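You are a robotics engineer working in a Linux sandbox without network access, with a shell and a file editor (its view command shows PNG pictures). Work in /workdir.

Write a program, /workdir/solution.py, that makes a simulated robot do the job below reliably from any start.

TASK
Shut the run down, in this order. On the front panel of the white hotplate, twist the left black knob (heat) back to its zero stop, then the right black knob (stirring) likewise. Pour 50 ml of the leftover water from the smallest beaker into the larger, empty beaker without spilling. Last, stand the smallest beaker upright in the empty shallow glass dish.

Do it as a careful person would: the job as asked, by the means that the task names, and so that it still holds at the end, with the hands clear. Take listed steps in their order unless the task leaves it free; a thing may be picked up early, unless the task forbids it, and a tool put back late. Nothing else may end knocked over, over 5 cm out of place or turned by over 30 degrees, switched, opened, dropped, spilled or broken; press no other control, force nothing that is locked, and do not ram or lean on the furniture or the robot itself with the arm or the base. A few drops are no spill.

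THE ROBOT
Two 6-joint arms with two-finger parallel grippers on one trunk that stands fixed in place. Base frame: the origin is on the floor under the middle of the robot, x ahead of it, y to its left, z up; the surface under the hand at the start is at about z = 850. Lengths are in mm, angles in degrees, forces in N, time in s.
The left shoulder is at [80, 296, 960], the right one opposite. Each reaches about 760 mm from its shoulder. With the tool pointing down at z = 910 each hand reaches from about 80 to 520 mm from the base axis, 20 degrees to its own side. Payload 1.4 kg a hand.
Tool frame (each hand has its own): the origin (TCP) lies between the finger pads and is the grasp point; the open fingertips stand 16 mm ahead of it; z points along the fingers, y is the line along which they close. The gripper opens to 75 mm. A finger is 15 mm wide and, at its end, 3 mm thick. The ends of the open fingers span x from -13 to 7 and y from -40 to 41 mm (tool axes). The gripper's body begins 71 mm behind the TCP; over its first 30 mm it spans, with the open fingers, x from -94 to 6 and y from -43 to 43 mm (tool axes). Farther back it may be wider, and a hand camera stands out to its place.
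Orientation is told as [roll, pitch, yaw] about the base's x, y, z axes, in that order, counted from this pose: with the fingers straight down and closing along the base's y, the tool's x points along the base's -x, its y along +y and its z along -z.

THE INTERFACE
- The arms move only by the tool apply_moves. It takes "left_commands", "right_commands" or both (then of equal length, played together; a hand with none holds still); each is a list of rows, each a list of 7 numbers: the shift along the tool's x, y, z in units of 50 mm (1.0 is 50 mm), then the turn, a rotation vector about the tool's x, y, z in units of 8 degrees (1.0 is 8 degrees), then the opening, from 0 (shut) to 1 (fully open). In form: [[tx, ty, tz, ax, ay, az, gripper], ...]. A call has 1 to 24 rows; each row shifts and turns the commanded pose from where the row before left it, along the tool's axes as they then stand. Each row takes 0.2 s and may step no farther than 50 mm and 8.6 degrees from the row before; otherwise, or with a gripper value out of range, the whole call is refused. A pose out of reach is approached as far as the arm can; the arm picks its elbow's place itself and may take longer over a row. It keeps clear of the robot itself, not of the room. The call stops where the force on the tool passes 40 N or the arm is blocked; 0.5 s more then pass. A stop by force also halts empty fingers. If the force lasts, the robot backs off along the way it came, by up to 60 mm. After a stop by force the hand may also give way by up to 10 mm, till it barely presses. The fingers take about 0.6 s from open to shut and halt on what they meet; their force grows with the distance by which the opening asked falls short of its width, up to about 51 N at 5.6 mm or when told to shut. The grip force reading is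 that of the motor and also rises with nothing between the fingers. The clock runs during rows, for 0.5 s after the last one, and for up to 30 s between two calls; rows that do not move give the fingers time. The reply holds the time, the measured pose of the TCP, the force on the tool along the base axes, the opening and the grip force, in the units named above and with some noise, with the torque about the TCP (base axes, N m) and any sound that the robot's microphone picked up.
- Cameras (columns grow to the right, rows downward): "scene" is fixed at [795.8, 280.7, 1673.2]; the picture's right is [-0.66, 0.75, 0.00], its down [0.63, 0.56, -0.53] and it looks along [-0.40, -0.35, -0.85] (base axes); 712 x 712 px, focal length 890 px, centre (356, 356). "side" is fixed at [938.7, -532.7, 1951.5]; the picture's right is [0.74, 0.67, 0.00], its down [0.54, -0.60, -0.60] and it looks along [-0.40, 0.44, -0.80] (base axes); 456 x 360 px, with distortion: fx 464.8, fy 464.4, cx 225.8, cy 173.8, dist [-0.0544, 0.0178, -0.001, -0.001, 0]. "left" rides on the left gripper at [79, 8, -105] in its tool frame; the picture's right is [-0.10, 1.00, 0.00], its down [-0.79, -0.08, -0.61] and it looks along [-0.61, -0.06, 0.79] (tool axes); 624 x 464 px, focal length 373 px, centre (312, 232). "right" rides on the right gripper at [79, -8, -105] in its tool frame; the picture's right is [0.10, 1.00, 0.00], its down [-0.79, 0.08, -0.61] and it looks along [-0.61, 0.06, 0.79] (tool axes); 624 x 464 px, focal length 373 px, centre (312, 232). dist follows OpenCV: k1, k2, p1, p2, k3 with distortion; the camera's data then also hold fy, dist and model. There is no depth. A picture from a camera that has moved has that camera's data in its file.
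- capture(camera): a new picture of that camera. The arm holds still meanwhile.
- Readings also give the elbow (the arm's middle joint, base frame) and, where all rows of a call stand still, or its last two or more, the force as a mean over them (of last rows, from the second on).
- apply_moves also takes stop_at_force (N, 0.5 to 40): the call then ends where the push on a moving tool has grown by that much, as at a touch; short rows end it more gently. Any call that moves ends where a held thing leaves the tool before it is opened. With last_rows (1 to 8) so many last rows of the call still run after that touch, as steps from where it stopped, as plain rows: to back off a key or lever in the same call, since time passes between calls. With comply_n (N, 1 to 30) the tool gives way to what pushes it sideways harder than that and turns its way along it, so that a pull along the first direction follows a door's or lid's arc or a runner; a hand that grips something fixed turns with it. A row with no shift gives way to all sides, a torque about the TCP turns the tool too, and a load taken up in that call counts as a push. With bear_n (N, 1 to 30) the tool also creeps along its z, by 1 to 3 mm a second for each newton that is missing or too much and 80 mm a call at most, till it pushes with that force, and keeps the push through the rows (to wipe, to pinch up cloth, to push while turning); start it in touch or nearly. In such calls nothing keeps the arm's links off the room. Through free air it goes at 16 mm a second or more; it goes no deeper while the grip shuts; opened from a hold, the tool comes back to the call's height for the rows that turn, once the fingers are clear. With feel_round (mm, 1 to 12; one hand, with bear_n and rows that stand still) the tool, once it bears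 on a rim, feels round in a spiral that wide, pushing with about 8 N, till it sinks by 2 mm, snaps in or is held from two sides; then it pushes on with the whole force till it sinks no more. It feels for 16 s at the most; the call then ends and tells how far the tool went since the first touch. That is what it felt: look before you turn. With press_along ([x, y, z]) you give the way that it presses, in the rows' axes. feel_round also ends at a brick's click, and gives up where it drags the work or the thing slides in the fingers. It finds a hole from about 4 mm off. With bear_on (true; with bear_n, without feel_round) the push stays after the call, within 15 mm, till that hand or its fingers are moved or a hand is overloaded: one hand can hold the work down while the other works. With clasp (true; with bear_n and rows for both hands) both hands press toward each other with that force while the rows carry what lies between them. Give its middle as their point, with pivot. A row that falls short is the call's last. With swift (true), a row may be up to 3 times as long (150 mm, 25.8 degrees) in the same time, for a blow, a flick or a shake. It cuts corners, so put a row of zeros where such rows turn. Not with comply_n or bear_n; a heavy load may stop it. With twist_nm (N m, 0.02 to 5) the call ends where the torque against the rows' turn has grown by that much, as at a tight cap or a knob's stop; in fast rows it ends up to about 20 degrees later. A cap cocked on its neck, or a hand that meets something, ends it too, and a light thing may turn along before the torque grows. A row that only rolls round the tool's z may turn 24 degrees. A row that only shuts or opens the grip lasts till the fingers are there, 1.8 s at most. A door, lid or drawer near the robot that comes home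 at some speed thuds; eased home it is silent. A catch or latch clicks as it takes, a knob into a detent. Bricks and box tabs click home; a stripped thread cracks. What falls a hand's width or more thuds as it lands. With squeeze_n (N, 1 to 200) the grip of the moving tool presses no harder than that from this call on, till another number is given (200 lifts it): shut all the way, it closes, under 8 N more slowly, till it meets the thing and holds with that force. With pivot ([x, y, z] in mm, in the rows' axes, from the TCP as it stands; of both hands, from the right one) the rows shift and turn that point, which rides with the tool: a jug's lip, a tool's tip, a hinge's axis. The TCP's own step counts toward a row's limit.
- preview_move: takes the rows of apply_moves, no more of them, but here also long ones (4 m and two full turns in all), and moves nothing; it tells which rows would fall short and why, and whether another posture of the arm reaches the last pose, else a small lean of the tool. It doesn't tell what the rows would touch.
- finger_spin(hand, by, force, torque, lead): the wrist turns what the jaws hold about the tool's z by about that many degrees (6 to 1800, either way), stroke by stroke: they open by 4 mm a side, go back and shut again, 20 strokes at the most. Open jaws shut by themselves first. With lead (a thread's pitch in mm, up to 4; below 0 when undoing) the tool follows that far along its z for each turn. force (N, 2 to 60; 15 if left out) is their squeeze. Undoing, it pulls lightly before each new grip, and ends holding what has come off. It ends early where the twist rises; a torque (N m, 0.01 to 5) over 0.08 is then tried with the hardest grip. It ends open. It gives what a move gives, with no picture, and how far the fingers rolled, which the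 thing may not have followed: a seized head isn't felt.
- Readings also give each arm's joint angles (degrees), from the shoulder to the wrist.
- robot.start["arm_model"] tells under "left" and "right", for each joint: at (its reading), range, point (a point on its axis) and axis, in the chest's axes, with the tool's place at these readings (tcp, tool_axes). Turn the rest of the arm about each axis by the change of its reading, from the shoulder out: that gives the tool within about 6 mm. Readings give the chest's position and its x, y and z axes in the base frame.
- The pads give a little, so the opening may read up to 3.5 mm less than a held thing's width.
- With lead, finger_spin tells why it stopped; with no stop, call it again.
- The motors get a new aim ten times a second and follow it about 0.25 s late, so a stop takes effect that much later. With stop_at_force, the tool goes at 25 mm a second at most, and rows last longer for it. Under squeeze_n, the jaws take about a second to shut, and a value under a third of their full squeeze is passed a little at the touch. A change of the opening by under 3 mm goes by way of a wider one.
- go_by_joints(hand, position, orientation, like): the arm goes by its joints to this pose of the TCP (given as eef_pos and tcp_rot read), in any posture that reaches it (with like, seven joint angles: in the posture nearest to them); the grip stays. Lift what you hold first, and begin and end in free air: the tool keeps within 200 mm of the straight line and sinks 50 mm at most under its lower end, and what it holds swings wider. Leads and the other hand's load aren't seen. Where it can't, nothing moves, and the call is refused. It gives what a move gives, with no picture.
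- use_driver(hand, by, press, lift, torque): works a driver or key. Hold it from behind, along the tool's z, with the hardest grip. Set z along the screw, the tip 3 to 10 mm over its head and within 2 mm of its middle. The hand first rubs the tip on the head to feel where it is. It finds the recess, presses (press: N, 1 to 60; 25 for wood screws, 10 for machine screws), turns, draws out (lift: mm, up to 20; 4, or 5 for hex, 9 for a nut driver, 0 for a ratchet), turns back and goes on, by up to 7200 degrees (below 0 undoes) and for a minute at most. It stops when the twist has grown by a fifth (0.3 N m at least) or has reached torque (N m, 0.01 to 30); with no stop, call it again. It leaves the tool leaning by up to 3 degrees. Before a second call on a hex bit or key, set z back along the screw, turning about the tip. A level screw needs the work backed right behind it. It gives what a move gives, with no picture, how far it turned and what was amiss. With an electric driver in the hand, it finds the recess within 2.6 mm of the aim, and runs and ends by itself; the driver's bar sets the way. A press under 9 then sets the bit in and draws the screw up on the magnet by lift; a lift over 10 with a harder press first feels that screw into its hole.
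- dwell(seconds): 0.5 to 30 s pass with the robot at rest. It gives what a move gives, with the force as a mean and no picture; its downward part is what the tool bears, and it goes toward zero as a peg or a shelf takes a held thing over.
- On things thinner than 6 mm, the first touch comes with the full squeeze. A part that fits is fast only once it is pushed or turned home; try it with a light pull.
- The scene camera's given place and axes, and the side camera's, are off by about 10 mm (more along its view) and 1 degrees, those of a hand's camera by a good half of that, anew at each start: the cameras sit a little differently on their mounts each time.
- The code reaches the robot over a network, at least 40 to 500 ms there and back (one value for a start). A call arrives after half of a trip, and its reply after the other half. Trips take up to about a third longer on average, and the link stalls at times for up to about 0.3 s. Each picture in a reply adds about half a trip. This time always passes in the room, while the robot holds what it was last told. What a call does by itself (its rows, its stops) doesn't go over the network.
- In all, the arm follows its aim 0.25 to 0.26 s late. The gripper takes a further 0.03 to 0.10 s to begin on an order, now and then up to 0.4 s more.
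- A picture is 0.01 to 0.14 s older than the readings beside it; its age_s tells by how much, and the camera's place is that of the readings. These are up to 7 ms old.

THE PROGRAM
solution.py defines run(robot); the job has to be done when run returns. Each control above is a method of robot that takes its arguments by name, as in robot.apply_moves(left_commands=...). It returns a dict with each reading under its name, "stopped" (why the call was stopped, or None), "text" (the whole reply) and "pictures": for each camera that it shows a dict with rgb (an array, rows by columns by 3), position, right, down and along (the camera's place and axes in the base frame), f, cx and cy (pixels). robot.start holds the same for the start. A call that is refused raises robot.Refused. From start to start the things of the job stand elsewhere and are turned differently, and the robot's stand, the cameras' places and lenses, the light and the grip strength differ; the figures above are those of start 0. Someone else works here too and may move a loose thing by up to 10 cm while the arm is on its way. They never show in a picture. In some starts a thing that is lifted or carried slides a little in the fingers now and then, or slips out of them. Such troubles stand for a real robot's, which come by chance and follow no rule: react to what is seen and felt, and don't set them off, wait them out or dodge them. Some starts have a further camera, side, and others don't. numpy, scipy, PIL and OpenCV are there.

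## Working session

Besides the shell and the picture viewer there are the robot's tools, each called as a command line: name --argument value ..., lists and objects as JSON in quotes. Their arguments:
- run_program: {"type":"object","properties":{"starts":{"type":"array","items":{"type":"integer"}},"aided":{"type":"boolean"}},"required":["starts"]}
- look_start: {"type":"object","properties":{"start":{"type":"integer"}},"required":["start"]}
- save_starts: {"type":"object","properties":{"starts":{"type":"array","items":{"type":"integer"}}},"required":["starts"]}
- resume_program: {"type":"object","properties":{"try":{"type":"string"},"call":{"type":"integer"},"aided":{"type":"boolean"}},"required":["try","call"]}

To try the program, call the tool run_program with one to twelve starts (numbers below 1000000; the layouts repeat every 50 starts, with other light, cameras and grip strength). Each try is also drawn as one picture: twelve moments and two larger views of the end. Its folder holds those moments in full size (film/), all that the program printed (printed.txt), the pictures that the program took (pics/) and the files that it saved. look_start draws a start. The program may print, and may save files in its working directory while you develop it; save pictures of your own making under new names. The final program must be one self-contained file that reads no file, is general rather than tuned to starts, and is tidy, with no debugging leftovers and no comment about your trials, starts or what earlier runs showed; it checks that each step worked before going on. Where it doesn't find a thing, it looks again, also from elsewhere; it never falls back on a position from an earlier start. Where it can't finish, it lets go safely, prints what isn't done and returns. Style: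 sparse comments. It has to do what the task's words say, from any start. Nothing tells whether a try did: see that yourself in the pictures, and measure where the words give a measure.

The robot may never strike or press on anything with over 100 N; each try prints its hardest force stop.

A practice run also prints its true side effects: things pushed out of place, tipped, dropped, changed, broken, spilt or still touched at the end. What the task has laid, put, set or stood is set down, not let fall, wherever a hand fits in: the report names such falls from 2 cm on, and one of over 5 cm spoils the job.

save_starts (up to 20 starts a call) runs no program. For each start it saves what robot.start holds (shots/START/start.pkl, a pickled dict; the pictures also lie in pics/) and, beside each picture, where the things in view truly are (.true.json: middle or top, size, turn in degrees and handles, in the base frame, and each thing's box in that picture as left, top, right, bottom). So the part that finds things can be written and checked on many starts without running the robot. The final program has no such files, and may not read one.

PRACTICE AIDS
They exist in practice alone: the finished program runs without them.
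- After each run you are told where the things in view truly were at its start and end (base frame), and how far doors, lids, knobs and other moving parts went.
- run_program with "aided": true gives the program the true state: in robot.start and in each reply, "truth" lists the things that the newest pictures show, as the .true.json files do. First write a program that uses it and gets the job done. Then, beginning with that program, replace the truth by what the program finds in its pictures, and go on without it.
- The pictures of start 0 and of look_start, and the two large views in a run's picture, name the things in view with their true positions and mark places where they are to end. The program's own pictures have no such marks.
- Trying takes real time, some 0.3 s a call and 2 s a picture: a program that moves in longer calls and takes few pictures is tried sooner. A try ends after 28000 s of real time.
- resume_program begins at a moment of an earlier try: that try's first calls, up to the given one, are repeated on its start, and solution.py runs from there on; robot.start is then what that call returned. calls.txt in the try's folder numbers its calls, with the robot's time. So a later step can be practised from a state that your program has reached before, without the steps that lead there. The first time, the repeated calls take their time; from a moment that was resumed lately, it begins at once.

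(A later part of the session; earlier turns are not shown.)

```bash
cd /workdir && cat src/e_room.py src/f_job.py src/g_knob.py
```

```text
def solid(*outside):
    """Signed distance to a body, from the distances to the outside of its faces."""
    outside = np.stack(np.broadcast_arrays(*outside), -1)
    return norm(np.maximum(outside, 0)) + np.minimum(outside.max(-1), 0)


def hand_body(width, held):
    """Balls (centres in the tool frame, radii) that stand for the hand and what it holds."""
    parts = [(np.concatenate(finger_slices(width, 1) + finger_slices(width, -1)), 1), (PALM, 4),
             (mesh([-44], [0], [-125, -160]), 36), (mesh([88], [0], [-117]), 24),
             (np.linspace([0, 0, -138], [70, 0, -122], 4), 10)]
    if held:
        parts.append((held.wall(), 1))
    return np.concatenate([p for p, _ in parts]), np.concatenate([np.full(len(p), r) for p, r in parts])


class Room:
    """Where things stand, and ways for a hand between them."""

    def __init__(self, hands):
        self.hands, self.spot, self.panel = hands, {}, None

    def gap(self, points, skip=()):
        height = points[..., 2] - TABLE
        gaps = [np.full(height.shape, 1e3)]
        for glass, spot in self.spot.items():
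            if glass not in skip:
                gaps.append(solid(norm(points[..., :2] - spot) - glass.rim - 2, height - glass.height - 1))
        if self.panel:
            ahead, left, up = np.moveaxis((points - self.panel.origin) @ turn(UP, self.panel.heading), -1, 0)
            gaps.append(solid(40 - ahead, abs(left) - 80))    # the cell and its tubes
            gaps.append(solid(95 - ahead, up + 5))    # the racks
            gaps.append(solid(200 - left, -330 - ahead))    # the hoses by the wall
            if Panel not in skip:
                off_panel = (points - self.panel.origin) @ self.panel.axes[:, 2]
                gaps.append(solid(-27 - ahead, abs(left) - 77, off_panel - KNOB_HEIGHT * (abs(left) < 45)))
        return np.min(gaps, 0)

    def floor(self, glass, spot):
        """The height over the table at which the glass stands at this spot."""
        return 4. if glass is SMALL and DISH in self.spot and norm(spot - self.spot[DISH]) < 20 else 0.

    def space(self, spots, glass):
        """Free radius round these spots on the table, with this glass taken away."""
        return self.gap(np.c_[spots, np.full(len(spots), TABLE + 10)], [glass])

    def clearance(self, hand, P, R, width=None, held=None, skip=()):
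        """Least gap round hand and arm at these poses, and the margin to the limits of the reach."""
        centres, radii = hand_body(hand.width if width is None else width, held)
        _, margin, joints = hand.solve(P, R)
        arm = np.array([[0.6, 0.4, 0], [0.3, 0.7, 0], [0, 1, 0], [0, 0, 1]]) @ joints
        points, radii = np.concatenate([place(P, R, centres), arm], -2), np.r_[radii, 35, 35, 42, 42]
        gap = (np.minimum(self.gap(points, skip), points[..., 2] - TABLE + 12) - radii).min(-1)
        for other in self.hands:
            if other is not hand:
                balls = np.r_[other.solve(*other.pose)[2], place(*other.pose, np.array([[-30, 0, -60], [60, 0, -120]]))]
                for ball, radius in zip(balls, (60, 55, 55, 85, 50)):
                    gap = np.minimum(gap, (norm(points - ball) - radii).min(-1) - radius)
        return gap, margin

    def route(self, hand, p, R, skip=()):
        """Poses from where the hand is to (p, R): the straight way, lifted or drawn back where that is needed."""
        start = hand.pose
        count = int(max(norm(p - start[0]) / 20, norm(rotvec(R @ start[1].T)) / 6)) + 3
        shape = count, 12, 5
        cells = mesh(*map(np.arange, shape))

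        def poses(cells):
            P, turned = between(start, (p, R), cells[:, 0] / (count - 1))
            return P + cells[:, 1:2] * 17 * UP + cells[:, 2:] * 35 * unit((hand.kin.foot - P) * [1, 1, 0]), turned

        P, turned = poses(cells)
        gap, margin = self.clearance(hand, P, turned, held=hand.held, skip=skip)
        ends = [0, np.ravel_multi_index((count - 1, 0, 0), shape)]
        free = (gap > min(6, gap[ends].min() - 1)) & (margin > min(1.5, margin[ends].min() - 0.5))
        toll = 1 + 40 * np.maximum(1 - gap / 25, 0) ** 2 + 10 * np.maximum(1 - margin / 6, 0) ** 2
        if hand.held:
            toll += (P[:, 2] - TABLE) / 60
        beside = (cells[:, None] + mesh(*[[-1, 0, 1]] * 3)).astype(int)
        a, k = np.nonzero(((beside >= 0) & (beside < shape)).all(-1) & free[:, None])
        b = np.ravel_multi_index(beside[a, k].T, shape)
        a, b = a[free[b]], b[free[b]]
        length = norm(P[a] - P[b]) + 5 * abs(cells[a, 0] - cells[b, 0])
        graph = coo_matrix((length * (toll[a] + toll[b]) + 1e-3, (a, b)), shape=(len(cells),) * 2)
        before = dijkstra(graph.tocsr(), indices=0, return_predecessors=True)[1]
        path = ends[1:]
        while path[-1] > 0:
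            path.append(before[path[-1]])
        if path[-1] < 0:
            raise Trouble(f'the {hand.name} hand has no free way')
        path = cells[path[::-1]]
        path[1:-1] = (path[:-2] + 2 * path[1:-1] + path[2:]) / 4
        return poses(path[1:])


SURVEY = {'left': [((340, 80, 1060), -12, 62), ((330, 210, 1060), -3, 62), ((430, 150, 1030), -5, 70), ((400, 0, 1040), -32, 66)],
          'right': [((330, -270, 1060), 8, 62), ((350, -100, 1060), 15, 62), ((440, -220, 1030), 10, 70), ((400, -20, 1040), 32, 66)]}
PARK = {'left': (np.array([320., 220, 1065]), aim(-10, 36)), 'right': (np.array([320., -300, 1065]), aim(10, 36))}
BENCH = mesh(np.arange(290, 770, 3.5), np.arange(-420, 400, 3.5))
SURE = 0.3    # least contrast of a glass that is taken as found


class Bench:
    """Moves the hands about and keeps track of where things are."""

    def __init__(self, robot):
        lattice = {}
        self.hands = [Hand(robot, name, lattice) for name in ('left', 'right')]
        self.room = Room(self.hands)
        self.lost = True

    def check(self, hand, arrived):
        if hand.held and hand.width < 45:
            hand.held, hand.weight, self.lost = None, 0., True
            raise Again('the beaker slipped out of the fingers')
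        if not arrived:
            self.lost = True
            raise Again(f'the {hand.name} arm was stopped on its way')

    def travel(self, hand, p, R, skip=()):
        pace = dict(speed=100, rate=25) if hand.held else {}
        self.check(hand, hand.glide(*self.room.route(hand, p, R, skip), **pace))

    def creep(self, hand, p, R, speed=50):
        self.check(hand, hand.line(p, R, speed=speed, rate=20) and hand.settle(p, R))

    def park(self, hand):
        p, R = PARK[hand.name]
        if norm(hand.pose[0] - p) > 30:
            self.travel(hand, p, aim(-10 * hand.side, hand.held.dip) if hand.held else R)

    def make_way(self, hand):
        for other in self.hands:
            if other is not hand:
                self.park(other)

    def prepare(self):
        """Lift the hands off the table and find where their cameras sit."""
        for hand in self.hands:
            p, R = hand.pose
            hand.line(p * [1, 1, 0] + UP * (TABLE + 135), R)
            views = []
            for heading in (0, -12, -24):
                p, R = PARK[hand.name]
                hand.line(p, turn(UP, heading * hand.side) @ R)
                for width in (30, OPEN):
                    hand.jaws(width)
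                    views.append(hand.capture())
                if hand.find_mount(views):
                    break
            else:
                raise Trouble(f'the {hand.name} camera does not show the fingers')

    def open_spots(self, glass, spots):
        return spots[self.room.space(spots, glass) > 20]

    def survey(self):
        """Find the hotplate and all the glass on the table, from more places if need be."""
        room, views = self.room, {hand: [] for hand in self.hands[::-1] if not hand.held}
        wanted = GLASSES if len(views) == 2 else (LARGE, DISH)
        for first in (0, 2):
            for hand in views:
                self.make_way(hand)
                for p, heading, dip in SURVEY[hand.name][first:first + 2]:
                    self.travel(hand, np.array(p, float), aim(heading, dip))
                    views[hand] += [view for view in [hand.look()] if view.sure]
            if not room.panel:
                self.align(views)
            everything = sum(views.values(), [])
            room.panel = room.panel or Panel.search(everything)
            before, room.spot = room.spot, {}
            for glass in wanted:
                spot, contrast, seen = match_glass(everything, glass, self.open_spots(glass, BENCH))
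                note('survey', glass, spot, contrast, seen)
                if contrast > SURE:
                    room.spot[glass] = spot
            self.lost = not room.panel or len(room.spot) < len(wanted)
            room.spot = {**before, **room.spot}
            if not self.lost:
                return
        raise Trouble('not everything could be found')

    def align(self, views):
        """Shift the left hand's frame by whole holes until both hands see the glass in the same places."""
        left, right = self.hands
        for glass in (SMALL, LARGE, DISH):
            (a, fit_a, _), (b, fit_b, _) = (match_glass(views[hand], glass, BENCH) for hand in (right, left))
            note('align', glass, a - b, round(fit_a, 2), round(fit_b, 2))
            if min(fit_a, fit_b) > SURE and norm(a - b) < 40 and norm(off_lattice(a - b)) < 6:
                shift = np.r_[a - b + off_lattice(a - b), 0]
                left.error[6:] += shift
                for view in views[left]:
                    view.C = view.C + shift
                return

    def see(self, hand, target=None):
        """Look, update the hold and the target's place, and start over if any glass has been moved."""
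        view, room = hand.look(), self.room
        if hand.held:
            hold, fit = hand.held.refit(view.in_hand)
            note('hold', hold, fit, hand, view)
            hand.held = hold if fit > 0.4 else hand.held
        for glass, spot in room.spot.items():
            found, contrast, seen = match_glass([view], glass, spot + mesh(span(6, 2.), span(6, 2.)), room.floor(glass, spot))
            note('track', glass, found, contrast, seen, glass is target)
            if contrast > 0.2 and seen > 0.2:
                room.spot[glass] = found if glass is target else spot
            elif glass is target or (seen > 0.7 and contrast < 0.12):
                found, contrast, seen = match_glass([view], glass, self.open_spots(glass, spot + mesh(*[span(120, 2.5)] * 2)))
                note('search', glass, found, contrast, seen)
                if contrast > 0.35 and seen > 0.6:
                    room.spot[glass] = found
                    raise Again(f'the {glass.name} has been moved')
                if glass is target:
                    self.lost = True
                    raise Again(f'the {glass.name} does not show where it was')
        return view


class Knobs:
    """Turns the hotplate's knobs to their stops, with a grip so light that it slips there."""

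    def __init__(self, bench):
        self.bench, self.room = bench, bench.room

    def poses(self, knob, lean, rolls, out=0.):
        """Tool poses with the fingertips beside the knob, leaning off its axis toward the camera's side."""
        panel = self.room.panel
        R = panel.axes @ DOWN_POSE @ turn(UP, rolls) @ turn(Y, -lean)
        height = 3.5 + 8.5 * np.sin(np.radians(lean)) + 8.4 * np.cos(np.radians(lean)) + out
        return panel.origin + panel.axes @ [0, KNOB_SIDE[knob], height] - R @ [-2.5, 0, 8], R

    def plan(self, knob, angle):
        """Hand, lean, first roll and length of the longest stroke up to this angle that is free and in reach."""
        rolls, merits = span(110, 5.), []
        for hand in self.bench.hands:
            for lean in np.arange(0, 41, 5.):
                gap, margin = np.min([self.room.clearance(hand, *self.poses(knob, lean, rolls, out), 40, skip=[Panel])
                                      for out in (0, 30)], 0)
                merit = np.minimum(gap, 22) + np.minimum(margin, 14) - 0.3 * lean - 0.06 * abs(rolls)
                merits.append((hand, lean, np.where((gap > 7) & (margin > 3), merit, -np.inf)))
        for steps in range(int(np.ceil(min(angle, 120) / 5)), 2, -1):
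            merit, hand, lean, roll = max(((merit[i - steps:i + 1].min(), hand, lean, rolls[i]) for hand, lean, merit in merits
                                           for i in range(steps, len(rolls))), key=lambda option: option[0])
            if merit > -np.inf:
                return hand, lean, roll, min(5 * steps, angle)
        raise Trouble(f'the {knob} knob is out of reach')

    def look(self, hand):
        view = self.bench.see(hand)
        panel = self.room.panel.refined([view])
        note('panel', panel)
        self.room.panel = panel or self.room.panel
        return view

    def read(self, knob, hand):
        for out, roll in ((0, 0), (70, 0), (90, 25), (90, -25)):
            if out:
                self.bench.travel(hand, *self.poses(knob, 15, roll, out))
            view = self.look(hand)
            angle = self.room.panel.read_knob(view, knob)
            note('knob', knob, angle)
            if angle is not None:
                return angle
        raise Trouble(f'the pointer of the {knob} knob does not show')

    def zero(self, knob):
        bench, hand = self.bench, self.bench.hands[0]
        angle = self.read(knob, hand)
        for _ in range(10):
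            hand, lean, roll, length = self.plan(knob, max(angle, 5) + 14)
            note('stroke', hand, lean, roll, length)
            bench.make_way(hand)
            bench.travel(hand, *self.poses(knob, lean, roll, 30), skip=[Panel])
            self.look(hand)
            hand.jaws(40)
            bench.creep(hand, *self.poses(knob, lean, roll, 15), speed=40)
            self.look(hand)
            bench.creep(hand, *self.poses(knob, lean, roll), speed=40)
            hand.jaws(0, 12)
            note('gripped', hand.width)
            turned = 16 < hand.width < 28 and hand.glide(
                *self.poses(knob, lean, roll - np.linspace(0, length, 25)[1:]), rate=25, learn=0)
            hand.jaws(40)
            p, R = hand.pose
            hand.line(p + self.room.panel.axes[:, 2] * 30, R, speed=50)
            hand.jaws(OPEN)
            past_stop = turned and length > angle + 6
            angle = self.read(knob, hand)
            if past_stop and angle < 7:
                return
        raise Trouble(f'the {knob} knob does not go to its stop')
```

```bash
cd /workdir && cat src/h_beaker.py src/i_run.py dev/hooks.py dev/off.py dev/ml.py dev/plan.py
```

```text
POUR = 50.
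CARRY = 30.    # height of the beaker's foot when it is carried
HOLDS = [Hold(dip) for dip in (36, 41, 47, 55)] + [Hold(30, (6, 0, -52))]
STATIONS = (80, 60), (55, 0), (0, 0)    # back and up from the grasp


class Beaker:
    """Picks up the small beaker, pours from it and sets it down."""

    def __init__(self, bench):
        self.bench, self.room, self.hands = bench, bench.room, bench.hands
        self.at_first = self.water = None
        self.lag = None    # tilt that the flow needs beyond the brim

    @staticmethod
    def stand_pose(hold, spot, heading, back=0., up=0.):
        return hold.tool(np.r_[spot, TABLE + up] - toward(heading) * back, turn(UP, heading))

    def merit(self, hand, P, R, width, held, skip):
        gap, margin = self.room.clearance(hand, P, R, width, held, skip)
        return np.where((gap > 7) & (margin > 3), np.minimum(gap, 30) + 2 * np.minimum(margin, 12), -np.inf)

    def plan_stand(self, hand, hold, spot, skip=(SMALL,)):
        """Merit and heading of the best way to take or leave the beaker at this spot."""
        turns = span(75, 5.)
        headings = bearing(spot - hand.kin.foot[:2]) + turns
        merit = np.min([self.merit(hand, *self.stand_pose(hold, spot, headings, *station), OPEN, None, skip)
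                        for station in STATIONS + ((0, CARRY),)], 0) - 0.12 * abs(turns)
        return merit.max(), headings[np.argmax(merit)]

    def pour_poses(self, hold, heading, way, tilts):
        """Poses that tilt the beaker toward heading + way, with its lip over the larger one before the water comes."""
        early = max(brim_tilt(self.water or 80) - 8, 5)
        tilt, late = np.radians(tilts), np.radians(np.maximum(tilts, early))
        lift = np.minimum(28 / np.tan(late) + 10 / np.sin(late), SMALL.height * np.cos(late) + 12)
        gap = np.interp(tilts, [0, early], [22, 10])
        short = np.where(tilts < early, np.maximum(38 + gap / np.cos(tilt) - lift * np.tan(tilt), 10), 10)
        out = toward(heading + way)
        lip = np.r_[self.room.spot[LARGE], TABLE + LARGE.height] - out * short[..., None] + UP * lift[..., None]
        tipped = turn(np.cross(UP, out), tilts)
        return hold.tool(lip - tipped @ (out * 27 + UP * SMALL.height), tipped @ turn(UP, heading))

    def plan_pour(self, hand, hold):
        """Merit, heading and way of the best pour."""
        tilts = np.linspace(0, brim_tilt(max((self.at_first or 70) - POUR, 0)) + 5, 7)
        options = []
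        for way in (45, -45, 55, -55, 65, -65):
            for off in span(70, 10.):
                heading = bearing(self.room.spot[LARGE] - hand.kin.foot[:2]) + off
                merit = self.merit(hand, *self.pour_poses(hold, heading, way, tilts), 54, hold, [SMALL, LARGE]).min()
                options.append((merit - 0.1 * abs(off + way / 2) - 0.8 * (abs(way) - 45), heading, way))
        return max(options)

    def holder(self):
        return next((hand for hand in self.hands if hand.held), None)

    def fetch(self, *uses):
        """Get the beaker into a hand that can put it to the first of these uses, by way of the other if need be."""
        for _ in range(3):
            hand = self.holder()
            if hand and uses[0](hand, hand.held)[0] > -np.inf:
                return hand
            if hand:
                self.hand_over(hand, uses[0])
            options = []
            for hand in self.hands:
                for hold in HOLDS:
                    merit, heading = self.plan_stand(hand, hold, self.room.spot[SMALL])
                    if merit > -np.inf:
                        later = [use(hand, hold)[0] for use in uses]
                        merit = min(merit, max(later[0], -200)) + 0.3 * np.maximum(later, -100).sum()
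                        options.append((merit - 0.4 * abs(hold.dip - 41), hand, hold, heading))
            if not options:
                break
            note('pick', *max(options, key=lambda option: option[0]))
            self.pick(*max(options, key=lambda option: option[0])[1:])
        raise Trouble('the small beaker cannot be taken to where it is needed')

    def hand_over(self, hand, use):
        """Stand the beaker where the other hand can take it."""
        other = self.hands[hand is self.hands[0]]
        self.bench.make_way(hand)
        spots = mesh(np.arange(360, 600, 25.), span(150, 25.))
        options = []
        for spot, room in zip(spots, self.room.space(spots, SMALL) - 27):
            if room > 15:
                merit, heading = self.plan_stand(hand, hand.held, spot)
                merit = min(merit, self.plan_stand(other, Hold(41), spot)[0])
                options.append((merit + 0.3 * min(room, 60) - norm(spot - hand.pose[0][:2]) / 50, spot, heading))
        merit, spot, heading = max(options, key=lambda option: option[0])
        note('relay', merit, spot, heading)
        if merit == -np.inf:
            raise Trouble('there is no place that both hands reach')
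        self.bench.travel(hand, *self.stand_pose(hand.held, spot, heading, 0, CARRY))
        self.bench.see(hand)
        self.set_down(hand, spot, heading)

    def pick(self, hand, hold, heading):
        bench, room = self.bench, self.room
        bench.make_way(hand)
        for back, up in STATIONS:
            pose = self.stand_pose(hold, room.spot[SMALL], heading, back, up)
            (bench.travel if up else bench.creep)(hand, *pose)
            bench.see(hand, SMALL)
        pose = self.stand_pose(hold, room.spot[SMALL], heading)
        bench.check(hand, hand.settle(*pose, within=3))
        hand.jaws(0, 20)
        note('closed', hand.width)
        if not 49 < hand.width < 58:
            bench.lost = True
            raise Again('the fingers missed the beaker')
        spot = room.spot.pop(SMALL)
        p, R = hand.pose
        ahead = np.clip((spot - p[:2]) @ toward(heading)[:2], *(hold.offset[0] + np.array([-4, 4])))
        hand.held, hand.weight = Hold(np.degrees(np.arcsin(-R[2, 2])), (ahead, 0, TABLE - p[2])), 1.3
        hand.loosen(3)
        bench.check(hand, hand.line(p + UP * CARRY, R, speed=40))
        bench.see(hand)

    def set_down(self, hand, spot, heading):
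        bench = self.bench
        bench.creep(hand, *self.stand_pose(hand.held, spot, heading, 0, CARRY))
        p, R = self.stand_pose(hand.held, spot, heading, 0, self.room.floor(SMALL, spot))
        bench.check(hand, hand.line(p - 2 * UP, R, speed=20, learn=0))
        note('down', hand.pose[0] - p, hand.force)
        hand.held, hand.weight = None, 0.
        self.room.spot[SMALL] = spot
        hand.jaws(OPEN)
        hand.loosen(3)
        p, R = hand.pose
        for back, up in ((55, 20), STATIONS[0]):
            bench.check(hand, hand.line(p - toward(heading) * back + UP * up, R, speed=60))
        bench.see(hand, SMALL)

    def gauge(self, hand, views, low, high):
        """The water in the held beaker, known to lie between low and high."""
        levels = np.arange(low, high, 0.25) / ML_PER_MM + FLOOR
        score = np.mean([hold.level_scores(view, levels) for view, hold in views], 0)
        note('level', levels, score)
        return (levels[np.argmax(score)] - FLOOR) * ML_PER_MM

    def pour(self):
        bench = self.bench
        hand = self.fetch(self.plan_pour, self.plan_dish)
        bench.make_way(hand)
        _, heading, way = self.plan_pour(hand, hand.held)
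        note('pour', hand, heading, way)
        zero = np.zeros(1)
        views = []
        for back, up in ((70, 35), (0, 0)):
            p, R = (a[0] for a in self.pour_poses(hand.held, heading, way, zero))
            bench.travel(hand, p - toward(heading) * back + UP * up, R)
            views.append((bench.see(hand, LARGE), hand.held))
        if self.at_first is None:
            self.at_first = self.water = self.gauge(hand, views, POUR, 105)
        for _ in range(5):
            missing = POUR - (self.at_first - self.water)
            note('missing', missing, self.water, self.lag)
            if missing < 1.5:
                return
            goal = brim_tilt(self.water - missing + (4 if self.lag is None else 0)) + (self.lag or 0)
            reached = self.tip(hand, heading, way, goal)
            self.water = self.gauge(hand, [(bench.see(hand), hand.held)], self.water - missing - 8, self.water + 2)
            self.lag = reached - brim_tilt(self.water)

    def tilt(self, hand):
        return np.degrees(np.arccos((hand.pose[1] @ hand.held.axes)[2, 2]))

    def tip(self, hand, heading, way, goal):
        """Tilt to the goal and back; the tilt that was reached."""
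        bench, early = self.bench, brim_tilt(self.water) - 8

        def sweep(a, b, rate, **options):
            bench.check(hand, hand.glide(*self.pour_poses(hand.held, heading, way, np.linspace(a, b, 20)), rate=rate, **options))

        sweep(0, early, 15)
        bench.see(hand)
        sweep(early, goal, 4)
        hand.robot.dwell(seconds=2)
        hand.look()
        reached = self.tilt(hand)
        note('tipped', goal, reached)
        sweep(goal, 0, 20)
        return reached

    def plan_dish(self, hand, hold):
        return self.plan_stand(hand, hold, self.room.spot[DISH], (SMALL, DISH))

    def stand_in_dish(self):
        bench, room = self.bench, self.room
        hand = self.fetch(self.plan_dish)
        bench.make_way(hand)
        heading = self.plan_dish(hand, hand.held)[1]
        for back, up in ((80, 60), (0, CARRY)):
            bench.travel(hand, *self.stand_pose(hand.held, room.spot[DISH], heading, back, up))
            bench.see(hand, DISH)
        self.set_down(hand, room.spot[DISH], heading)


def attempt(bench, step, *arguments):
    for _ in range(8):
        try:
            if bench.lost:
                bench.survey()
            return step(*arguments)
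        except Again as change:
            print(f'Starting the step over: {change}.')
            for hand in bench.hands:
                p, R = hand.pose
                if not hand.held:
                    hand.jaws(OPEN)
                if p[2] < TABLE + 150:
                    hand.line(p * [1, 1, 0] + UP * (TABLE + 150), R, speed=80)
    raise Trouble('it had to start over too often')


def run(robot):
    bench = Bench(robot)
    knobs, beaker = Knobs(bench), Beaker(bench)
    bench.prepare()
    for knob in KNOB_SIDE:
        attempt(bench, knobs.zero, knob)
    bench.lost = True
    attempt(bench, beaker.pour)
    attempt(bench, beaker.stand_in_dish)
    for hand in bench.hands:
        bench.park(hand)


import pickle, traceback
LOG = []
np.set_printoptions(precision=1, suppress=True, linewidth=200)
TAG = ['']
OUT = open('trace.txt', 'w')
def P(*a): print(*a, file=OUT, flush=True)
_print = print
def print(*a, **k):
    _print(*a, **k)
    if 'file' not in k: _print(*a, file=OUT, flush=True)
_look, _capture, _send = Hand.look, Hand.capture, Hand.send
TRUTH = {}
NAMES = {SMALL: 'small beaker', LARGE: 'medium beaker', DISH: 'petri dish'}
class Spy:
    def __init__(self, robot):
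        self._r = robot; self.start = robot.start; self.Refused = robot.Refused; self.n = 0; self.clock = 0
        self.note(robot.start)
    def note(self, r):
        for t in r.get('truth') or []:
            old = TRUTH.get(t['name'])
            if old and t['name'] in ('medium beaker', 'petri dish', 'small beaker') and norm(np.subtract(old['centre'], t['centre'])) > 3 and (t['name'] != 'small beaker' or max(old['centre'][2], t['centre'][2]) < 888):
                P('  TRUTH MOVED', t['name'], old['centre'], t['centre'], 'call', self.n)
            TRUTH[t['name']] = t
        self.clock = r.get('clock', self.clock)
        self.last = r
        snd = [l for l in r['text'].split('\n') if 'sound' in l or 'heard' in l]
        if snd: P('  SOUND', self.n, snd)
        return r
    def __getattr__(self, k):
        f = getattr(self._r, k)
        def g(**kw):
            self.n += 1
            return self.note(f(**kw))
        return g
def capture(self):
    v = _capture(self)
    LOG.append(dict(tag=TAG[0], cam=self.name, pic=self.robot.last['pictures'][self.name], q=self.q, width=self.width, p=self.pose[0], truth=dict(TRUTH), call=self.robot.n, clock=self.robot.clock))
    v.index = len(LOG) - 1
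    return v
def look(self):
    before = self.camera
    v = _look(self)
    LOG[v.index].update(C=v.C, M=v.M, tool=v.tool, sure=v.sure, free=np.packbits(v.free > 0.5), mount=self.mount, error=self.error.copy())
    if self.held: LOG[v.index].update(held=(self.held.dip, self.held.offset), free_hand=np.packbits(v.in_hand.free > 0.5))
    P(f'[{v.index}] c{self.robot.n} t{self.robot.clock:.0f} look {self.name} sure {v.sure} score {getattr(v, "lattice_score", 0):.0f} jump', self.camera[0] - before[0], rotvec(self.camera[1] @ before[1].T), 'tcp', v.tool[0])
    return v
def send(self, poses, **kw):
    ok = _send(self, poses, **kw)
    if not ok: print('  STOP', self.name, self.robot.n, self.robot.last['stopped'], [l for l in self.robot.last['text'].split('\n') if 'reach' in l], self.pose[0], self.force)
    P(f'      c{self.robot.n} t{self.robot.clock:.1f} {self.name} rows {len(poses)} p', self.pose[0], 'qerr', np.round(self.goal - self.q, 1), 'bias', self.bias, 'F', self.force, 'w', self.width)
    return ok
Hand.look, Hand.capture, Hand.send = look, capture, send
def extra(robot, cam, tag=''):
    LOG.append(dict(tag=tag, cam=cam, pic=robot.capture(camera=cam)['pictures'][cam], truth=dict(TRUTH)))
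def save(robot, **more):
    pickle.dump(dict(start=robot.start, log=LOG, **more), open('log.pkl', 'wb'))
def tr(name): return TRUTH.get(name, {})
def fmt(x):
    if isinstance(x, Hold): return f'Hold({x.dip:.1f},{x.offset})'
    if isinstance(x, (float, np.floating)): return f'{x:.2f}'
    return getattr(x, 'name', x)
def note(kind, *a):
    if kind in ('survey', 'track', 'search'):
        g, spot, c, seen = a[:4]
        t = tr(NAMES[g]).get('centre')
        if seen > 0.05 or a[4:] == (True,): P(f'  {kind} {g.name} {spot} c {c:.2f} seen {seen:.2f}', '' if t is None else f'err {spot - t[:2]}', 'TARGET' if a[4:] == (True,) else '')
    elif kind == 'panel':
        p = a[0]; t = tr('heat knob').get('pivot')
        P('  panel', None if p is None else (p.origin, round(float(p.heading), 1), None if t is None else p.origin - t + [0, 23, 0]), round(Panel.last_share, 2))
    elif kind == 'knob':
        P('  knob', *map(fmt, a), f'ridge {Panel.last_ridge:.2f}', 'true', tr('heat knob').get('now'), tr('stirring speed knob').get('now'))
    elif kind == 'hold':
        hold, fit, hand, view = a; p, R = hand.pose; t = tr('small beaker')
        c = p + R @ (hold.foot + hold.axes[:, 2] * 35.5)
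        LOG[view.index]['refit'] = hold.dip, hold.offset
        P('  hold', fmt(hold), fmt(fit), 'centre', c, 'tilt', fmt(np.degrees(np.arccos((R @ hold.axes)[2, 2]))), *(('err', c - t['centre'], 'true tilt', t.get('tilt')) if t else ()))
    elif kind == 'level':
        lv, sc = a; pk = [i for i in range(len(sc)) if sc[i] == sc[max(i - 6, 0):i + 7].max()]
        P('  level', [(round(float((lv[i] - FLOOR) * ML_PER_MM), 1), round(float(sc[i]), 2)) for i in sorted(pk, key=lambda i: -sc[i])[:4]])
    else:
        P('  ' + kind, *map(fmt, a))
_run = run
def run(robot):
    robot = Spy(robot)
    try: main(robot)
    except Exception: print(traceback.format_exc())
    save(robot)
main = _run
import pickle,glob,sys,time,os
for f in sorted(glob.glob('/workdir/src/*.py')): exec(open(f).read())
np.set_printoptions(precision=1,suppress=True,linewidth=200)
def load(run):
    run=glob.glob(f'/workdir/runs/*{run}*')[-1] if not os.path.isdir(run) else run
    return pickle.load(open(run+'/log.pkl','rb'))
def mkview(e):
    v=View(e['pic']); v.C,v.M,v.tool=e['C'],e['M'],e['tool']; v.width=e['width']; v.sure=e['sure']
    v.free=np.unpackbits(e['free'])[:v.gray.size].reshape(v.gray.shape).astype(np.float32); v.cam=e['cam']; v.mount=e['mount']
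    return v
NAMES={'small':'small beaker','large':'medium beaker','dish':'petri dish'}
def show(ims,cols=3,path='/workdir/dev/v.png'):
    H=max(i.shape[0] for i in ims); W=max(i.shape[1] for i in ims); out=[]
    for im in ims:
        if im.ndim==2: im=np.dstack([im]*3)
        c=np.zeros((H,W,3),np.uint8); c[:im.shape[0],:im.shape[1]]=np.clip(im,0,255); out.append(c)
    while len(out)%cols: out.append(np.zeros_like(out[0]))
    cv2.imwrite(path,np.vstack([np.hstack(out[i:i+cols]) for i in range(0,len(out),cols)])[:,:,::-1])
def crop(v,P,size=420,gamma=1.5,marks=(),pad=1.25):
    uv=v.project(np.array(P).reshape(-1,3)); c=(uv.min(0)+uv.max(0))/2; r=max((uv.max(0)-uv.min(0)).max()/2*pad,10); k=size/2/r
    A=np.array([[-k,0,size/2+k*c[0]],[0,-k,size/2+k*c[1]]])
    im=cv2.warpAffine(v.rgb,A,(size,size),flags=cv2.INTER_CUBIC); im=(255*(im/255.)**(1/gamma)).astype(np.uint8)
    for Q,col in marks:
        for u in v.project(np.array(Q).reshape(-1,3)): cv2.circle(im,tuple(np.round((A@np.r_[u,1])*16).astype(int)),14,col,-1,cv2.LINE_AA,4)
    return im
def inhand(e):
    v=View(e['pic']); v.C,v.M=e['mount']; v.free=np.unpackbits(e['free_hand'])[:v.gray.size].reshape(v.gray.shape).astype(np.float32); return v
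def note(*a): pass
import pickle,sys,numpy as np,cv2
run=sys.argv[1]; idx=[int(a) for a in sys.argv[2].split(',')] if len(sys.argv)>2 and sys.argv[2]!='all' else None
cols=int(sys.argv[3]) if len(sys.argv)>3 else 3
sc=float(sys.argv[4]) if len(sys.argv)>4 else 1
log=pickle.load(open(f'runs/{run}/log.pkl','rb'))['log']
if idx is None: idx=range(len(log))
W,H=int(624*sc),int(464*sc)
ims=[]
for i in idx:
    e=log[i]; im=e['pic']['rgb']
    if e['cam'] in('left','right'): im=im[::-1,::-1]
    k=min(W/im.shape[1],H/im.shape[0]); im=cv2.resize(im,None,fx=k,fy=k,interpolation=cv2.INTER_AREA if k<1 else cv2.INTER_CUBIC)
    c=np.zeros((H,W,3),np.uint8); c[:im.shape[0],:im.shape[1]]=im[:H,:W]
    cv2.putText(c,f"{i} {e['cam']} {e['tag']}",(5,18),0,0.55,(0,255,0),1)
    ims.append(c)
while len(ims)%cols: ims.append(np.zeros_like(ims[0]))
cv2.imwrite('dev/v.png',np.vstack([np.hstack(ims[i:i+cols]) for i in range(0,len(ims),cols)])[:,:,::-1])
exec(open('dev/off.py').read())
import json,types
def note(*a): pass
def setup(s):
    d=pickle.load(open(f'shots/{s}/start.pkl','rb')); T={}
    for f in glob.glob(f'shots/{s}/pics/*.true.json'):
        for t in json.load(open(f))['things']: T.setdefault(t['name'],t)
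    b=Bench(types.SimpleNamespace(start=d))
    for h in b.hands: h.q=h.solve(*PARK[h.name])[0]; h.width=75
    b.room.spot={g:np.array(T[n]['centre'][:2],float) for g,n in ((LARGE,'medium beaker'),(SMALL,'small beaker'),(DISH,'petri dish'))}
    b.room.panel=Panel(np.array(T['heat knob']['centre'])+[5,-23,-7.],0.)
    return b
if __name__=='__main__':
  for s in range(40):
    t=time.time()
    b=setup(s); K=Knobs(b); B=Beaker(b); B.at_first=B.water=80
    out=[]
    for k in KNOB_SIDE:
        try: h,lean,roll,l=K.plan(k,104); out.append(f'{h.name[0]} {lean:.0f}/{roll:.0f}/{l:.0f}')
        except Trouble: out.append('NONE')
    for h in b.hands:
        o=[]
        for dip in (36,41,55):
            H=Hold(dip); a=B.plan_stand(h,H,b.room.spot[SMALL]); c=B.plan_pour(h,H); e=B.plan_dish(h,H)
            o.append(' '.join('%3.0f'%x[0] if x[0]>-1e9 else '  -' for x in(a,c,e))+(f'({c[1]:4.0f},{c[2]:3.0f})' if dip==41 else ''))
        out.append(h.name[0]+':'+' |'.join(o))
    print('%2d'%s,*out,'%.1f'%(time.time()-t))
```

```bash
cd /workdir && for r in 51 58; do echo == $r; grep -E 'level|missing|tipped|pour|pick|relay|STOP|MOVED|down|SOUND' runs/011_start$r/trace.txt | cut -c1-200; done; echo; ls runs/011_start77; grep -vE '^      c|track' runs/011_start77/trace.txt | cut -c1-220 | head -90
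```

```text
== 51
  pick 78.28 right Hold(41.0,[  3.   0. -40.]) 23.73
  pour right 42.48 45
  level [(67.5, 0.72), (102.0, 0.0), (55.0, -0.38), (53.2, -0.38)]
  missing 50.00 67.50 None
  tipped 73.05 72.77
  level [(20.5, 0.72), (30.5, 0.42), (46.5, 0.41), (11.2, 0.37)]
  missing 3.00 20.50 -0.83
  tipped 74.45 74.37
  level [(12.8, 0.65), (19.8, 0.6)]
  missing -4.75 12.75 -3.77
  down [1.  0.7 0. ] [-2.4 -4.5  0.9]
== 58
  pick 19.06 right Hold(30.0,[  6.   0. -52.]) 32.22
  pour right 42.24 45
  level [(67.5, 0.78), (97.8, 0.01), (81.5, -0.31), (88.8, -0.35)]
  missing 50.00 67.50 None
  tipped 73.05 72.57
  level [(21.0, 0.8), (31.2, 0.4), (38.0, 0.37), (11.7, 0.34)]
  missing 3.50 21.00 -0.75
  tipped 74.53 74.32
  level [(19.5, 0.62), (13.3, 0.46), (9.8, 0.42), (22.8, 0.31)]
  missing 2.00 19.50 0.17
  tipped 75.45 75.07
  level [(19.2, 0.67), (12.2, 0.45), (10.0, 0.42)]
  missing 1.75 19.25 0.79
  tipped 76.06 75.76
  level [(14.2, 0.49), (20.0, 0.45), (10.5, 0.37)]
  missing -3.25 14.25 -1.45
  relay 60.28 [ 485. -150.] 19.44
  down [1.6 0.3 0.4] [-0.3 -1.5  2.8]
  pick -230.00 right Hold(41.0,[  3.   0. -40.]) 19.52
  relay 69.16 [385. -50.] 37.56
  down [1.5 0.6 2.2] [-1.9 -1.7  1.6]
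  pick 41.71 left Hold(30.0,[  6.   0. -52.]) -112.32
  down [ 0.4 -0.5 -0.2] [0.9 0.5 1.3]

calls.txt
film
film.png
log.pkl
pics
printed.txt
solution.py
trace.txt
[4] c14 t20 look right sure True score 248 jump [ 8.2  7.  -2.2] [ 3.3 -2.9 -0.2] tcp [ 340.9 -260.1 1064.1]
[5] c16 t22 look right sure True score 169 jump [ 1.4 -0.2 -0.9] [-0.4  0.3 -0.1] tcp [ 350.8 -101.5 1057.8]
[6] c19 t27 look left sure True score 218 jump [ 9.6  3.2 -3.3] [ 0.1 -2.  -0.7] tcp [ 350.9   81.6 1060. ]
[7] c21 t29 look left sure True score 180 jump [ 0.9 -0.3  0.8] [-0.3 -0.1 -0.3] tcp [ 331.4  208.  1061.4]
  align small beaker [-340.5    1. ] 0.57 0.68
  align larger beaker [ 4.5 -0.5] 0.42 0.47
  survey larger beaker [648.5 -43.5] c 0.47 seen 3.18 err [10.5  6.5] 
  survey small beaker [643.5 114. ] c 0.65 seen 3.31 err [12.5  7. ] 
  survey dish [452. 122.] c 0.52 seen 2.96 err [12.  6.] 
[8] c22 t29 look left sure True score 180 jump [-0.1  0.3 -0.1] [0.  0.1 0. ] tcp [ 331.3  208.4 1061.1]
  panel (array([733. , 221.2, 914.3]), 0.1, array([14. ,  6.2, -0.7])) 1.0
  knob heat 88.00 ridge 0.30 true 90.0 90.0
  stroke left 30.00 70.00 102.00
[9] c24 t46 look left sure True score 34 jump [ 1.6 -2.4 -0.7] [-0.2  0.4  0. ] tcp [703.  247.3 956.1]
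  panel (array([733.9, 222.2, 913.2]), 0.5, array([14.9,  7.2, -1.8])) 0.8
[10] c27 t49 look left sure True score 29 jump [ 0.9 -1.1 -1. ] [-0.1  0.  -0.2] tcp [710.9 250.3 940.8]
  panel (array([734.2, 221.3, 912.7]), 0.5, array([15.2,  6.3, -2.3])) 0.52
  gripped 22.40
[11] c36 t66 look left sure True score 20 jump [-1.   2.7  1.7] [0.4 0.1 0.1] tcp [699.2 240.9 943.9]
  panel (array([733.2, 219.6, 913.9]), -0.2, array([14.2,  4.6, -1.1])) 0.94
  knob heat -4.00 ridge 0.72 true -0.0 90.0
[12] c37 t66 look left sure True score 20 jump [-0.4  0.4  0.4] [-0.   0.1 -0.1] tcp [698.9 241.1 944.2]
  panel (array([732.8, 219.7, 914.2]), -0.2, array([13.8,  4.7, -0.8])) 0.94
  knob stirring 94.00 ridge 0.46 true -0.0 90.0
  stroke left 30.00 80.00 105
[13] c39 t73 look left sure True score 52 jump [ 1.1 -1.4 -2.1] [-0.1  0.   0.1] tcp [703.4 203.  957.4]
  panel (array([734. , 215.9, 913.3]), -0.4, array([15. ,  0.9, -1.7])) 0.54
[14] c43 t77 look left sure True score 43 jump [-0.3  2.8 -0.8] [-0.   0.1  0.4] tcp [712.  201.3 942.4]
  panel (array([734.3, 214.2, 912.6]), 0.0, array([15.3, -0.8, -2.4])) 0.58
  gripped 22.90
[15] c51 t94 look left sure False score 9 jump [0. 0. 0.] [0. 0. 0.] tcp [701.  188.8 938.2]
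  panel (array([757.8, 224.9, 914.7]), 0.1, array([39.8,  9.9, -0.3])) 0.48
  knob stirring None ridge 0.15 true 0.0 0.0
[16] c53 t97 look left sure True score 28 jump [ 0.4 -3.   7.5] [ 0.3 -1.3 -0.5] tcp [701.2 196.5 998.2]
  panel None 0.3
  knob stirring 72.00 ridge 0.31 true 0.0 0.0
  stroke left 35.00 65.00 80
[17] c55 t101 look left sure True score 28 jump [-2.7 -0.3 -8.5] [-0.2  1.2  0.1] tcp [724.9 206.7 950.6]
  panel None 0.2
[18] c60 t106 look left sure True score 28 jump [-1.5  3.5  1.8] [-0.1 -0.1  0.1] tcp [723.1 207.  948.2]
  panel None 0.16
  gripped 0.00
[19] c68 t119 look left sure True score 33 jump [-0.3  2.4  1.2] [0.3 0.3 0.3] tcp [740.2 208.  954.9]
  panel None 0.34
  knob stirring None ridge 0.02 true 0.0 1.1
[20] c70 t124 look left sure True score 38 jump [ 1.3 -2.  -3.2] [-0.3  0.  -0.2] tcp [704.7 205.6 971.4]
  panel (array([770.8, 222.7, 909.7]), 2.7, array([38.8, 16.7, -5.3])) 0.44
  knob stirring 170.00 ridge 0.30 true 0.0 1.1
  stroke left 35.00 60.00 65
[21] c72 t128 look left sure True score 32 jump [-0.6 -0.9  2.4] [ 0.2 -0.6 -0. ] tcp [741.7 206.3 940. ]
  panel None 0.32
[22] c77 t133 look left sure True score 29 jump [-0.3 -2.4 -2.1] [-0.4  0.5 -0.2] tcp [742.1 201.  928.5]
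  panel None 0.34
  gripped 35.40
[23] c85 t148 look left sure True score 31 jump [-1.3  4.3  3.1] [ 0.6 -0.5  0.4] tcp [744.8 209.  928.7]
  panel None 0.22
  knob stirring None ridge 0.23 true 0.0 0.0
[24] c87 t152 look left sure True score 38 jump [ 1.7 -1.4 -3. ] [-0.4  0.2 -0.1] tcp [709.1 206.4 972. ]
  panel (array([779.4, 220.1, 910. ]), 4.5, array([38.4, 15.1, -5. ])) 0.42
  knob stirring 142.00 ridge 0.81 true 0.0 0.0
  stroke left 35.00 50.00 50
[25] c89 t156 look left sure False score 20 jump [0. 0. 0.] [0. 0. 0.] tcp [753.7 204.4 942.3]
  panel (array([771.9, 222.3, 915.1]), 5.1, array([30.9, 17.3,  0.1])) 0.36
[26] c94 t161 look left sure True score 24 jump [ 0.8 -1.6  1.7] [ 0.   0.1 -0.4] tcp [749.5 197.7 933.5]
  panel None 0.34
  gripped 23.10
[27] c103 t180 look left sure False score 0 jump [0. 0. 0.] [0. 0. 0.] tcp [751.2 220.9 961.4]
  panel None 0.24
  knob stirring -18.00 ridge 0.96 true 0.0 0.0
  stroke left 35.00 20.00 19
[28] c105 t183 look left sure False score 9 jump [0. 0. 0.] [0. 0. 0.] tcp [745.  208.6 952.5]
  panel (array([758.1, 226.9, 915.3]), 4.9, array([16.1, 21.9,  0.3])) 0.46
[29] c110 t188 look left sure False score 9 jump [0. 0. 0.] [0. 0. 0.] tcp [737.5 206.7 945.5]
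  panel (array([751.7, 227. , 913.8]), 1.1, array([ 9.7, 22. , -1.2])) 0.5
  gripped 0.00
[30] c118 t201 look left sure True score 12 jump [-1.8  2.2  2.2] [0.3 0.  0.6] tcp [714.4 208.8 941.2]
  panel (array([748.5, 228.8, 916.2]), -1.8, array([ 6.5, 23.8,  1.2])) 0.42
  knob stirring 54.00 ridge 0.37 true 0.9 1.2
  stroke left 35.00 55.00 68.00
[31] c120 t204 look left sure True score 41 jump [ 2.8 -2.6 -1.7] [-0.4  0.1 -0.2] tcp [713.3 209.4 945.4]
  panel (array([758.9, 210.2, 914.5]), 6.4, array([16.9,  5.2, -0.5])) 0.58
[32] c125 t210 look left sure True score 37 jump [ 0.6  1.6 -1.5] [ 0.  -0.1  0.1] tcp [737.8 192.3 936.6]
  panel (array([760.2, 208.6, 914.1]), 4.7, array([18.2,  3.6, -0.9])) 0.58
  gripped 23.10
[33] c134 t226 look left sure False score 9 jump [0. 0. 0.] [0. 0. 0.] tcp [726.1 185.3 939.4]
  panel (array([755.2, 205.6, 913.6]), 5.7, array([13.2,  0.6, -1.4])) 0.48
  knob stirring 230.00 ridge 0.33 true 0.9 0.1
  stroke left 35.00 70.00 70
[34] c136 t231 look left sure True score 53 jump [ 1.2 -3.9 -2.3] [-0.3  0.2 -0.4] tcp [726.  181.7 956.9]
  panel (array([760.9, 196.8, 911.7]), 4.6, array([18.9, -8.2, -3.3])) 0.52
```

```bash
cd /workdir && python dev/ml.py 011_start77 10,11,14,15,16,17 3 0.8 && grep -vE '^      c|track' runs/011_start83/trace.txt | cut -c1-220 | head -70
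```

```text
[4] c14 t20 look right sure True score 179 jump [-0.8  0.6 -0.8] [0.6 0.4 0.4] tcp [ 329.6 -267.2 1056.9]
[5] c16 t23 look right sure True score 174 jump [ 0.6  0.2 -0.5] [-0.2  0.1  0. ] tcp [ 350.1 -100.9 1058.1]
[6] c19 t28 look left sure True score 167 jump [-1.   0.1 -2.5] [-1.2  1.6  3.5] tcp [ 339.3   84.  1054. ]
[7] c21 t30 look left sure True score 164 jump [-0.6 -1.3 -0.1] [-0.2 -0.1 -0.2] tcp [ 328.7  207.2 1059.7]
  align small beaker [1.  0.5] 0.71 0.64
  survey larger beaker [ 556.  -142.5] c 0.57 seen 3.17 err [0.  1.5] 
  survey small beaker [566.  115.5] c 0.72 seen 3.46 err [0.  1.5] 
  survey dish [519.  -6.] c 0.43 seen 4.00 err [0. 3.] 
[8] c22 t30 look left sure True score 151 jump [-0.1 -0.  -0.1] [-0.  0.  0.] tcp [ 328.6  207.2 1059.6]
  panel (array([718.6, 166.5, 914.7]), 0.2, array([-0.4,  1.5, -0.3])) 1.0
  knob heat 92.00 ridge 0.38 true 90.0 90.0
  stroke left 30.00 85.00 90
[9] c24 t44 look left sure True score 37 jump [ 0.6 -1.2  0.1] [0.  0.2 0. ] tcp [690.1 195.5 957.9]
  panel (array([720.1, 161.9, 915.6]), 0.6, array([ 1.1, -3.1,  0.6])) 0.5
[10] c28 t49 look left sure True score 31 jump [-1.   4.8  2.3] [0.4 0.  0.8] tcp [699.1 196.3 947.3]
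  panel (array([720.5, 164.7, 917.6]), 1.2, array([ 1.5, -0.3,  2.6])) 0.52
  gripped 22.40
[11] c35 t63 look left sure False score 9 jump [0. 0. 0.] [0. 0. 0.] tcp [687.2 189.5 947.5]
  panel (array([734.4, 165. , 915.4]), -2.1, array([15.4,  0. ,  0.4])) 0.58
  knob heat None ridge 0.00 true 0.3 90.0
[12] c37 t66 look left sure True score 37 jump [ 0.2 -5.  -2.3] [-0.5  0.1 -1. ] tcp [678.5 183.  988.8]
  panel (array([728.4, 166.4, 919.9]), 0.3, array([9.4, 1.4, 4.9])) 0.48
  knob heat -20.00 ridge 0.30 true 0.3 90.0
  stroke left 25.00 25.00 19
[13] c39 t68 look left sure True score 15 jump [-0.6 -0.1 -0.9] [ 0.   0.2 -0.1] tcp [694.7 190.5 950.8]
  panel (array([731.8, 164. , 913.5]), 0.2, array([12.8, -1. , -1.5])) 0.56
[14] c44 t74 look left sure False score 9 jump [0. 0. 0.] [0. 0. 0.] tcp [706.9 190.2 939.9]
  panel (array([737.5, 162.7, 913.7]), 0.1, array([18.5, -2.3, -1.3])) 0.48
  gripped 0.00
[15] c52 t87 look left sure False score 9 jump [0. 0. 0.] [0. 0. 0.] tcp [712.2 186.7 949.3]
  panel (array([735.3, 162.7, 914. ]), 0.5, array([16.3, -2.3, -1. ])) 0.36
  knob heat None ridge 0.13 true 0.0 90.0
[16] c54 t89 look left sure True score 34 jump [ 0.6  1.8 -0.1] [ 0.1 -0.3  0.4] tcp [681.9 187.1 987.3]
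  panel (array([728.2, 165.7, 919.9]), 0.0, array([9.2, 0.7, 4.9])) 0.5
  knob heat -18.00 ridge 0.32 true 0.0 90.0
  stroke left 25.00 25.00 19
[17] c56 t92 look left sure True score 14 jump [-0.9 -1.8  0.1] [-0.1  0.2 -0.2] tcp [693.9 189.4 951.1]
  panel (array([731.8, 164.6, 913.6]), 0.1, array([12.8, -0.4, -1.4])) 0.54
[18] c61 t98 look left sure False score 9 jump [0. 0. 0.] [0. 0. 0.] tcp [706.3 189.2 939.7]
  panel (array([736.3, 163.3, 914.3]), 0.6, array([17.3, -1.7, -0.7])) 0.5
  gripped 0.00
[19] c69 t110 look left sure False score 9 jump [0. 0. 0.] [0. 0. 0.] tcp [705.2 187.7 944.1]
  panel (array([735.6, 165.6, 914.7]), -1.1, array([16.6,  0.6, -0.3])) 0.42
  knob heat None ridge 0.17 true 1.2 90.0
[20] c71 t113 look left sure False score 20 jump [0. 0. 0.] [0. 0. 0.] tcp [679.9 189.7 985.6]
  panel (array([741.9, 165.2, 915.5]), -0.3, array([22.9,  0.2,  0.5])) 0.38
  knob heat 250.00 ridge 0.56 true 1.2 90.0
  stroke left 30.00 70.00 75
[21] c73 t117 look left sure True score 35 jump [ 2.8 -0.3  0.2] [0.1 1.  0.3] tcp [713.1 194.4 956.9]
  panel None 0.3
[22] c78 t122 look left sure True score 43 jump [-0.8  1.1  1.9] [-0.2 -0.5 -0.3] tcp [713.3 195.4 950.6]
  panel None 0.24
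  gripped 0.00
[23] c86 t136 look left sure True score 9 jump [ 0.3  2.1 -1.3] [ 0.2 -0.   0.5] tcp [750.3 206.7 961.5]
  panel None 0.1
  knob heat None ridge 0.10 true -0.0 90.0
[24] c88 t140 look left sure True score 33 jump [-0.8 -1.2 -0.1] [-0.1 -0.3 -0.2] tcp [683.2 192.8 967.4]
  panel (array([744.2, 166.8, 916.7]), -0.3, array([22.2,  1.8,  1.7])) 0.42
  knob heat 8.00 ridge 0.43 true -0.0 90.0
  stroke left 25.00 25.00 22.00
[25] c90 t143 look left sure True score 18 jump [ 0.2 -1.4 -1.8] [-0.  -0.1 -0.7] tcp [706.6 192.8 927.9]
  panel None 0.34
[26] c95 t149 look left sure False score 9 jump [0. 0. 0.] [0. 0. 0.] tcp [719.1 193.4 941.2]
  panel None 0.32
  gripped 0.00
[27] c103 t161 look left sure False score 9 jump [0. 0. 0.] [0. 0. 0.] tcp [713.2 188.3 945.9]
  panel (array([740.8, 172.2, 913.8]), -0.8, array([18.8,  6.2, -1.2])) 0.36
  knob heat 234.00 ridge 0.38 true 0.0 90.0
  stroke left 35.00 75.00 80
[28] c105 t164 look left sure True score 34 jump [ 0.2 -1.1 -1.9] [-0.3  0.3  0.3] tcp [712.8 200.9 954.5]
```

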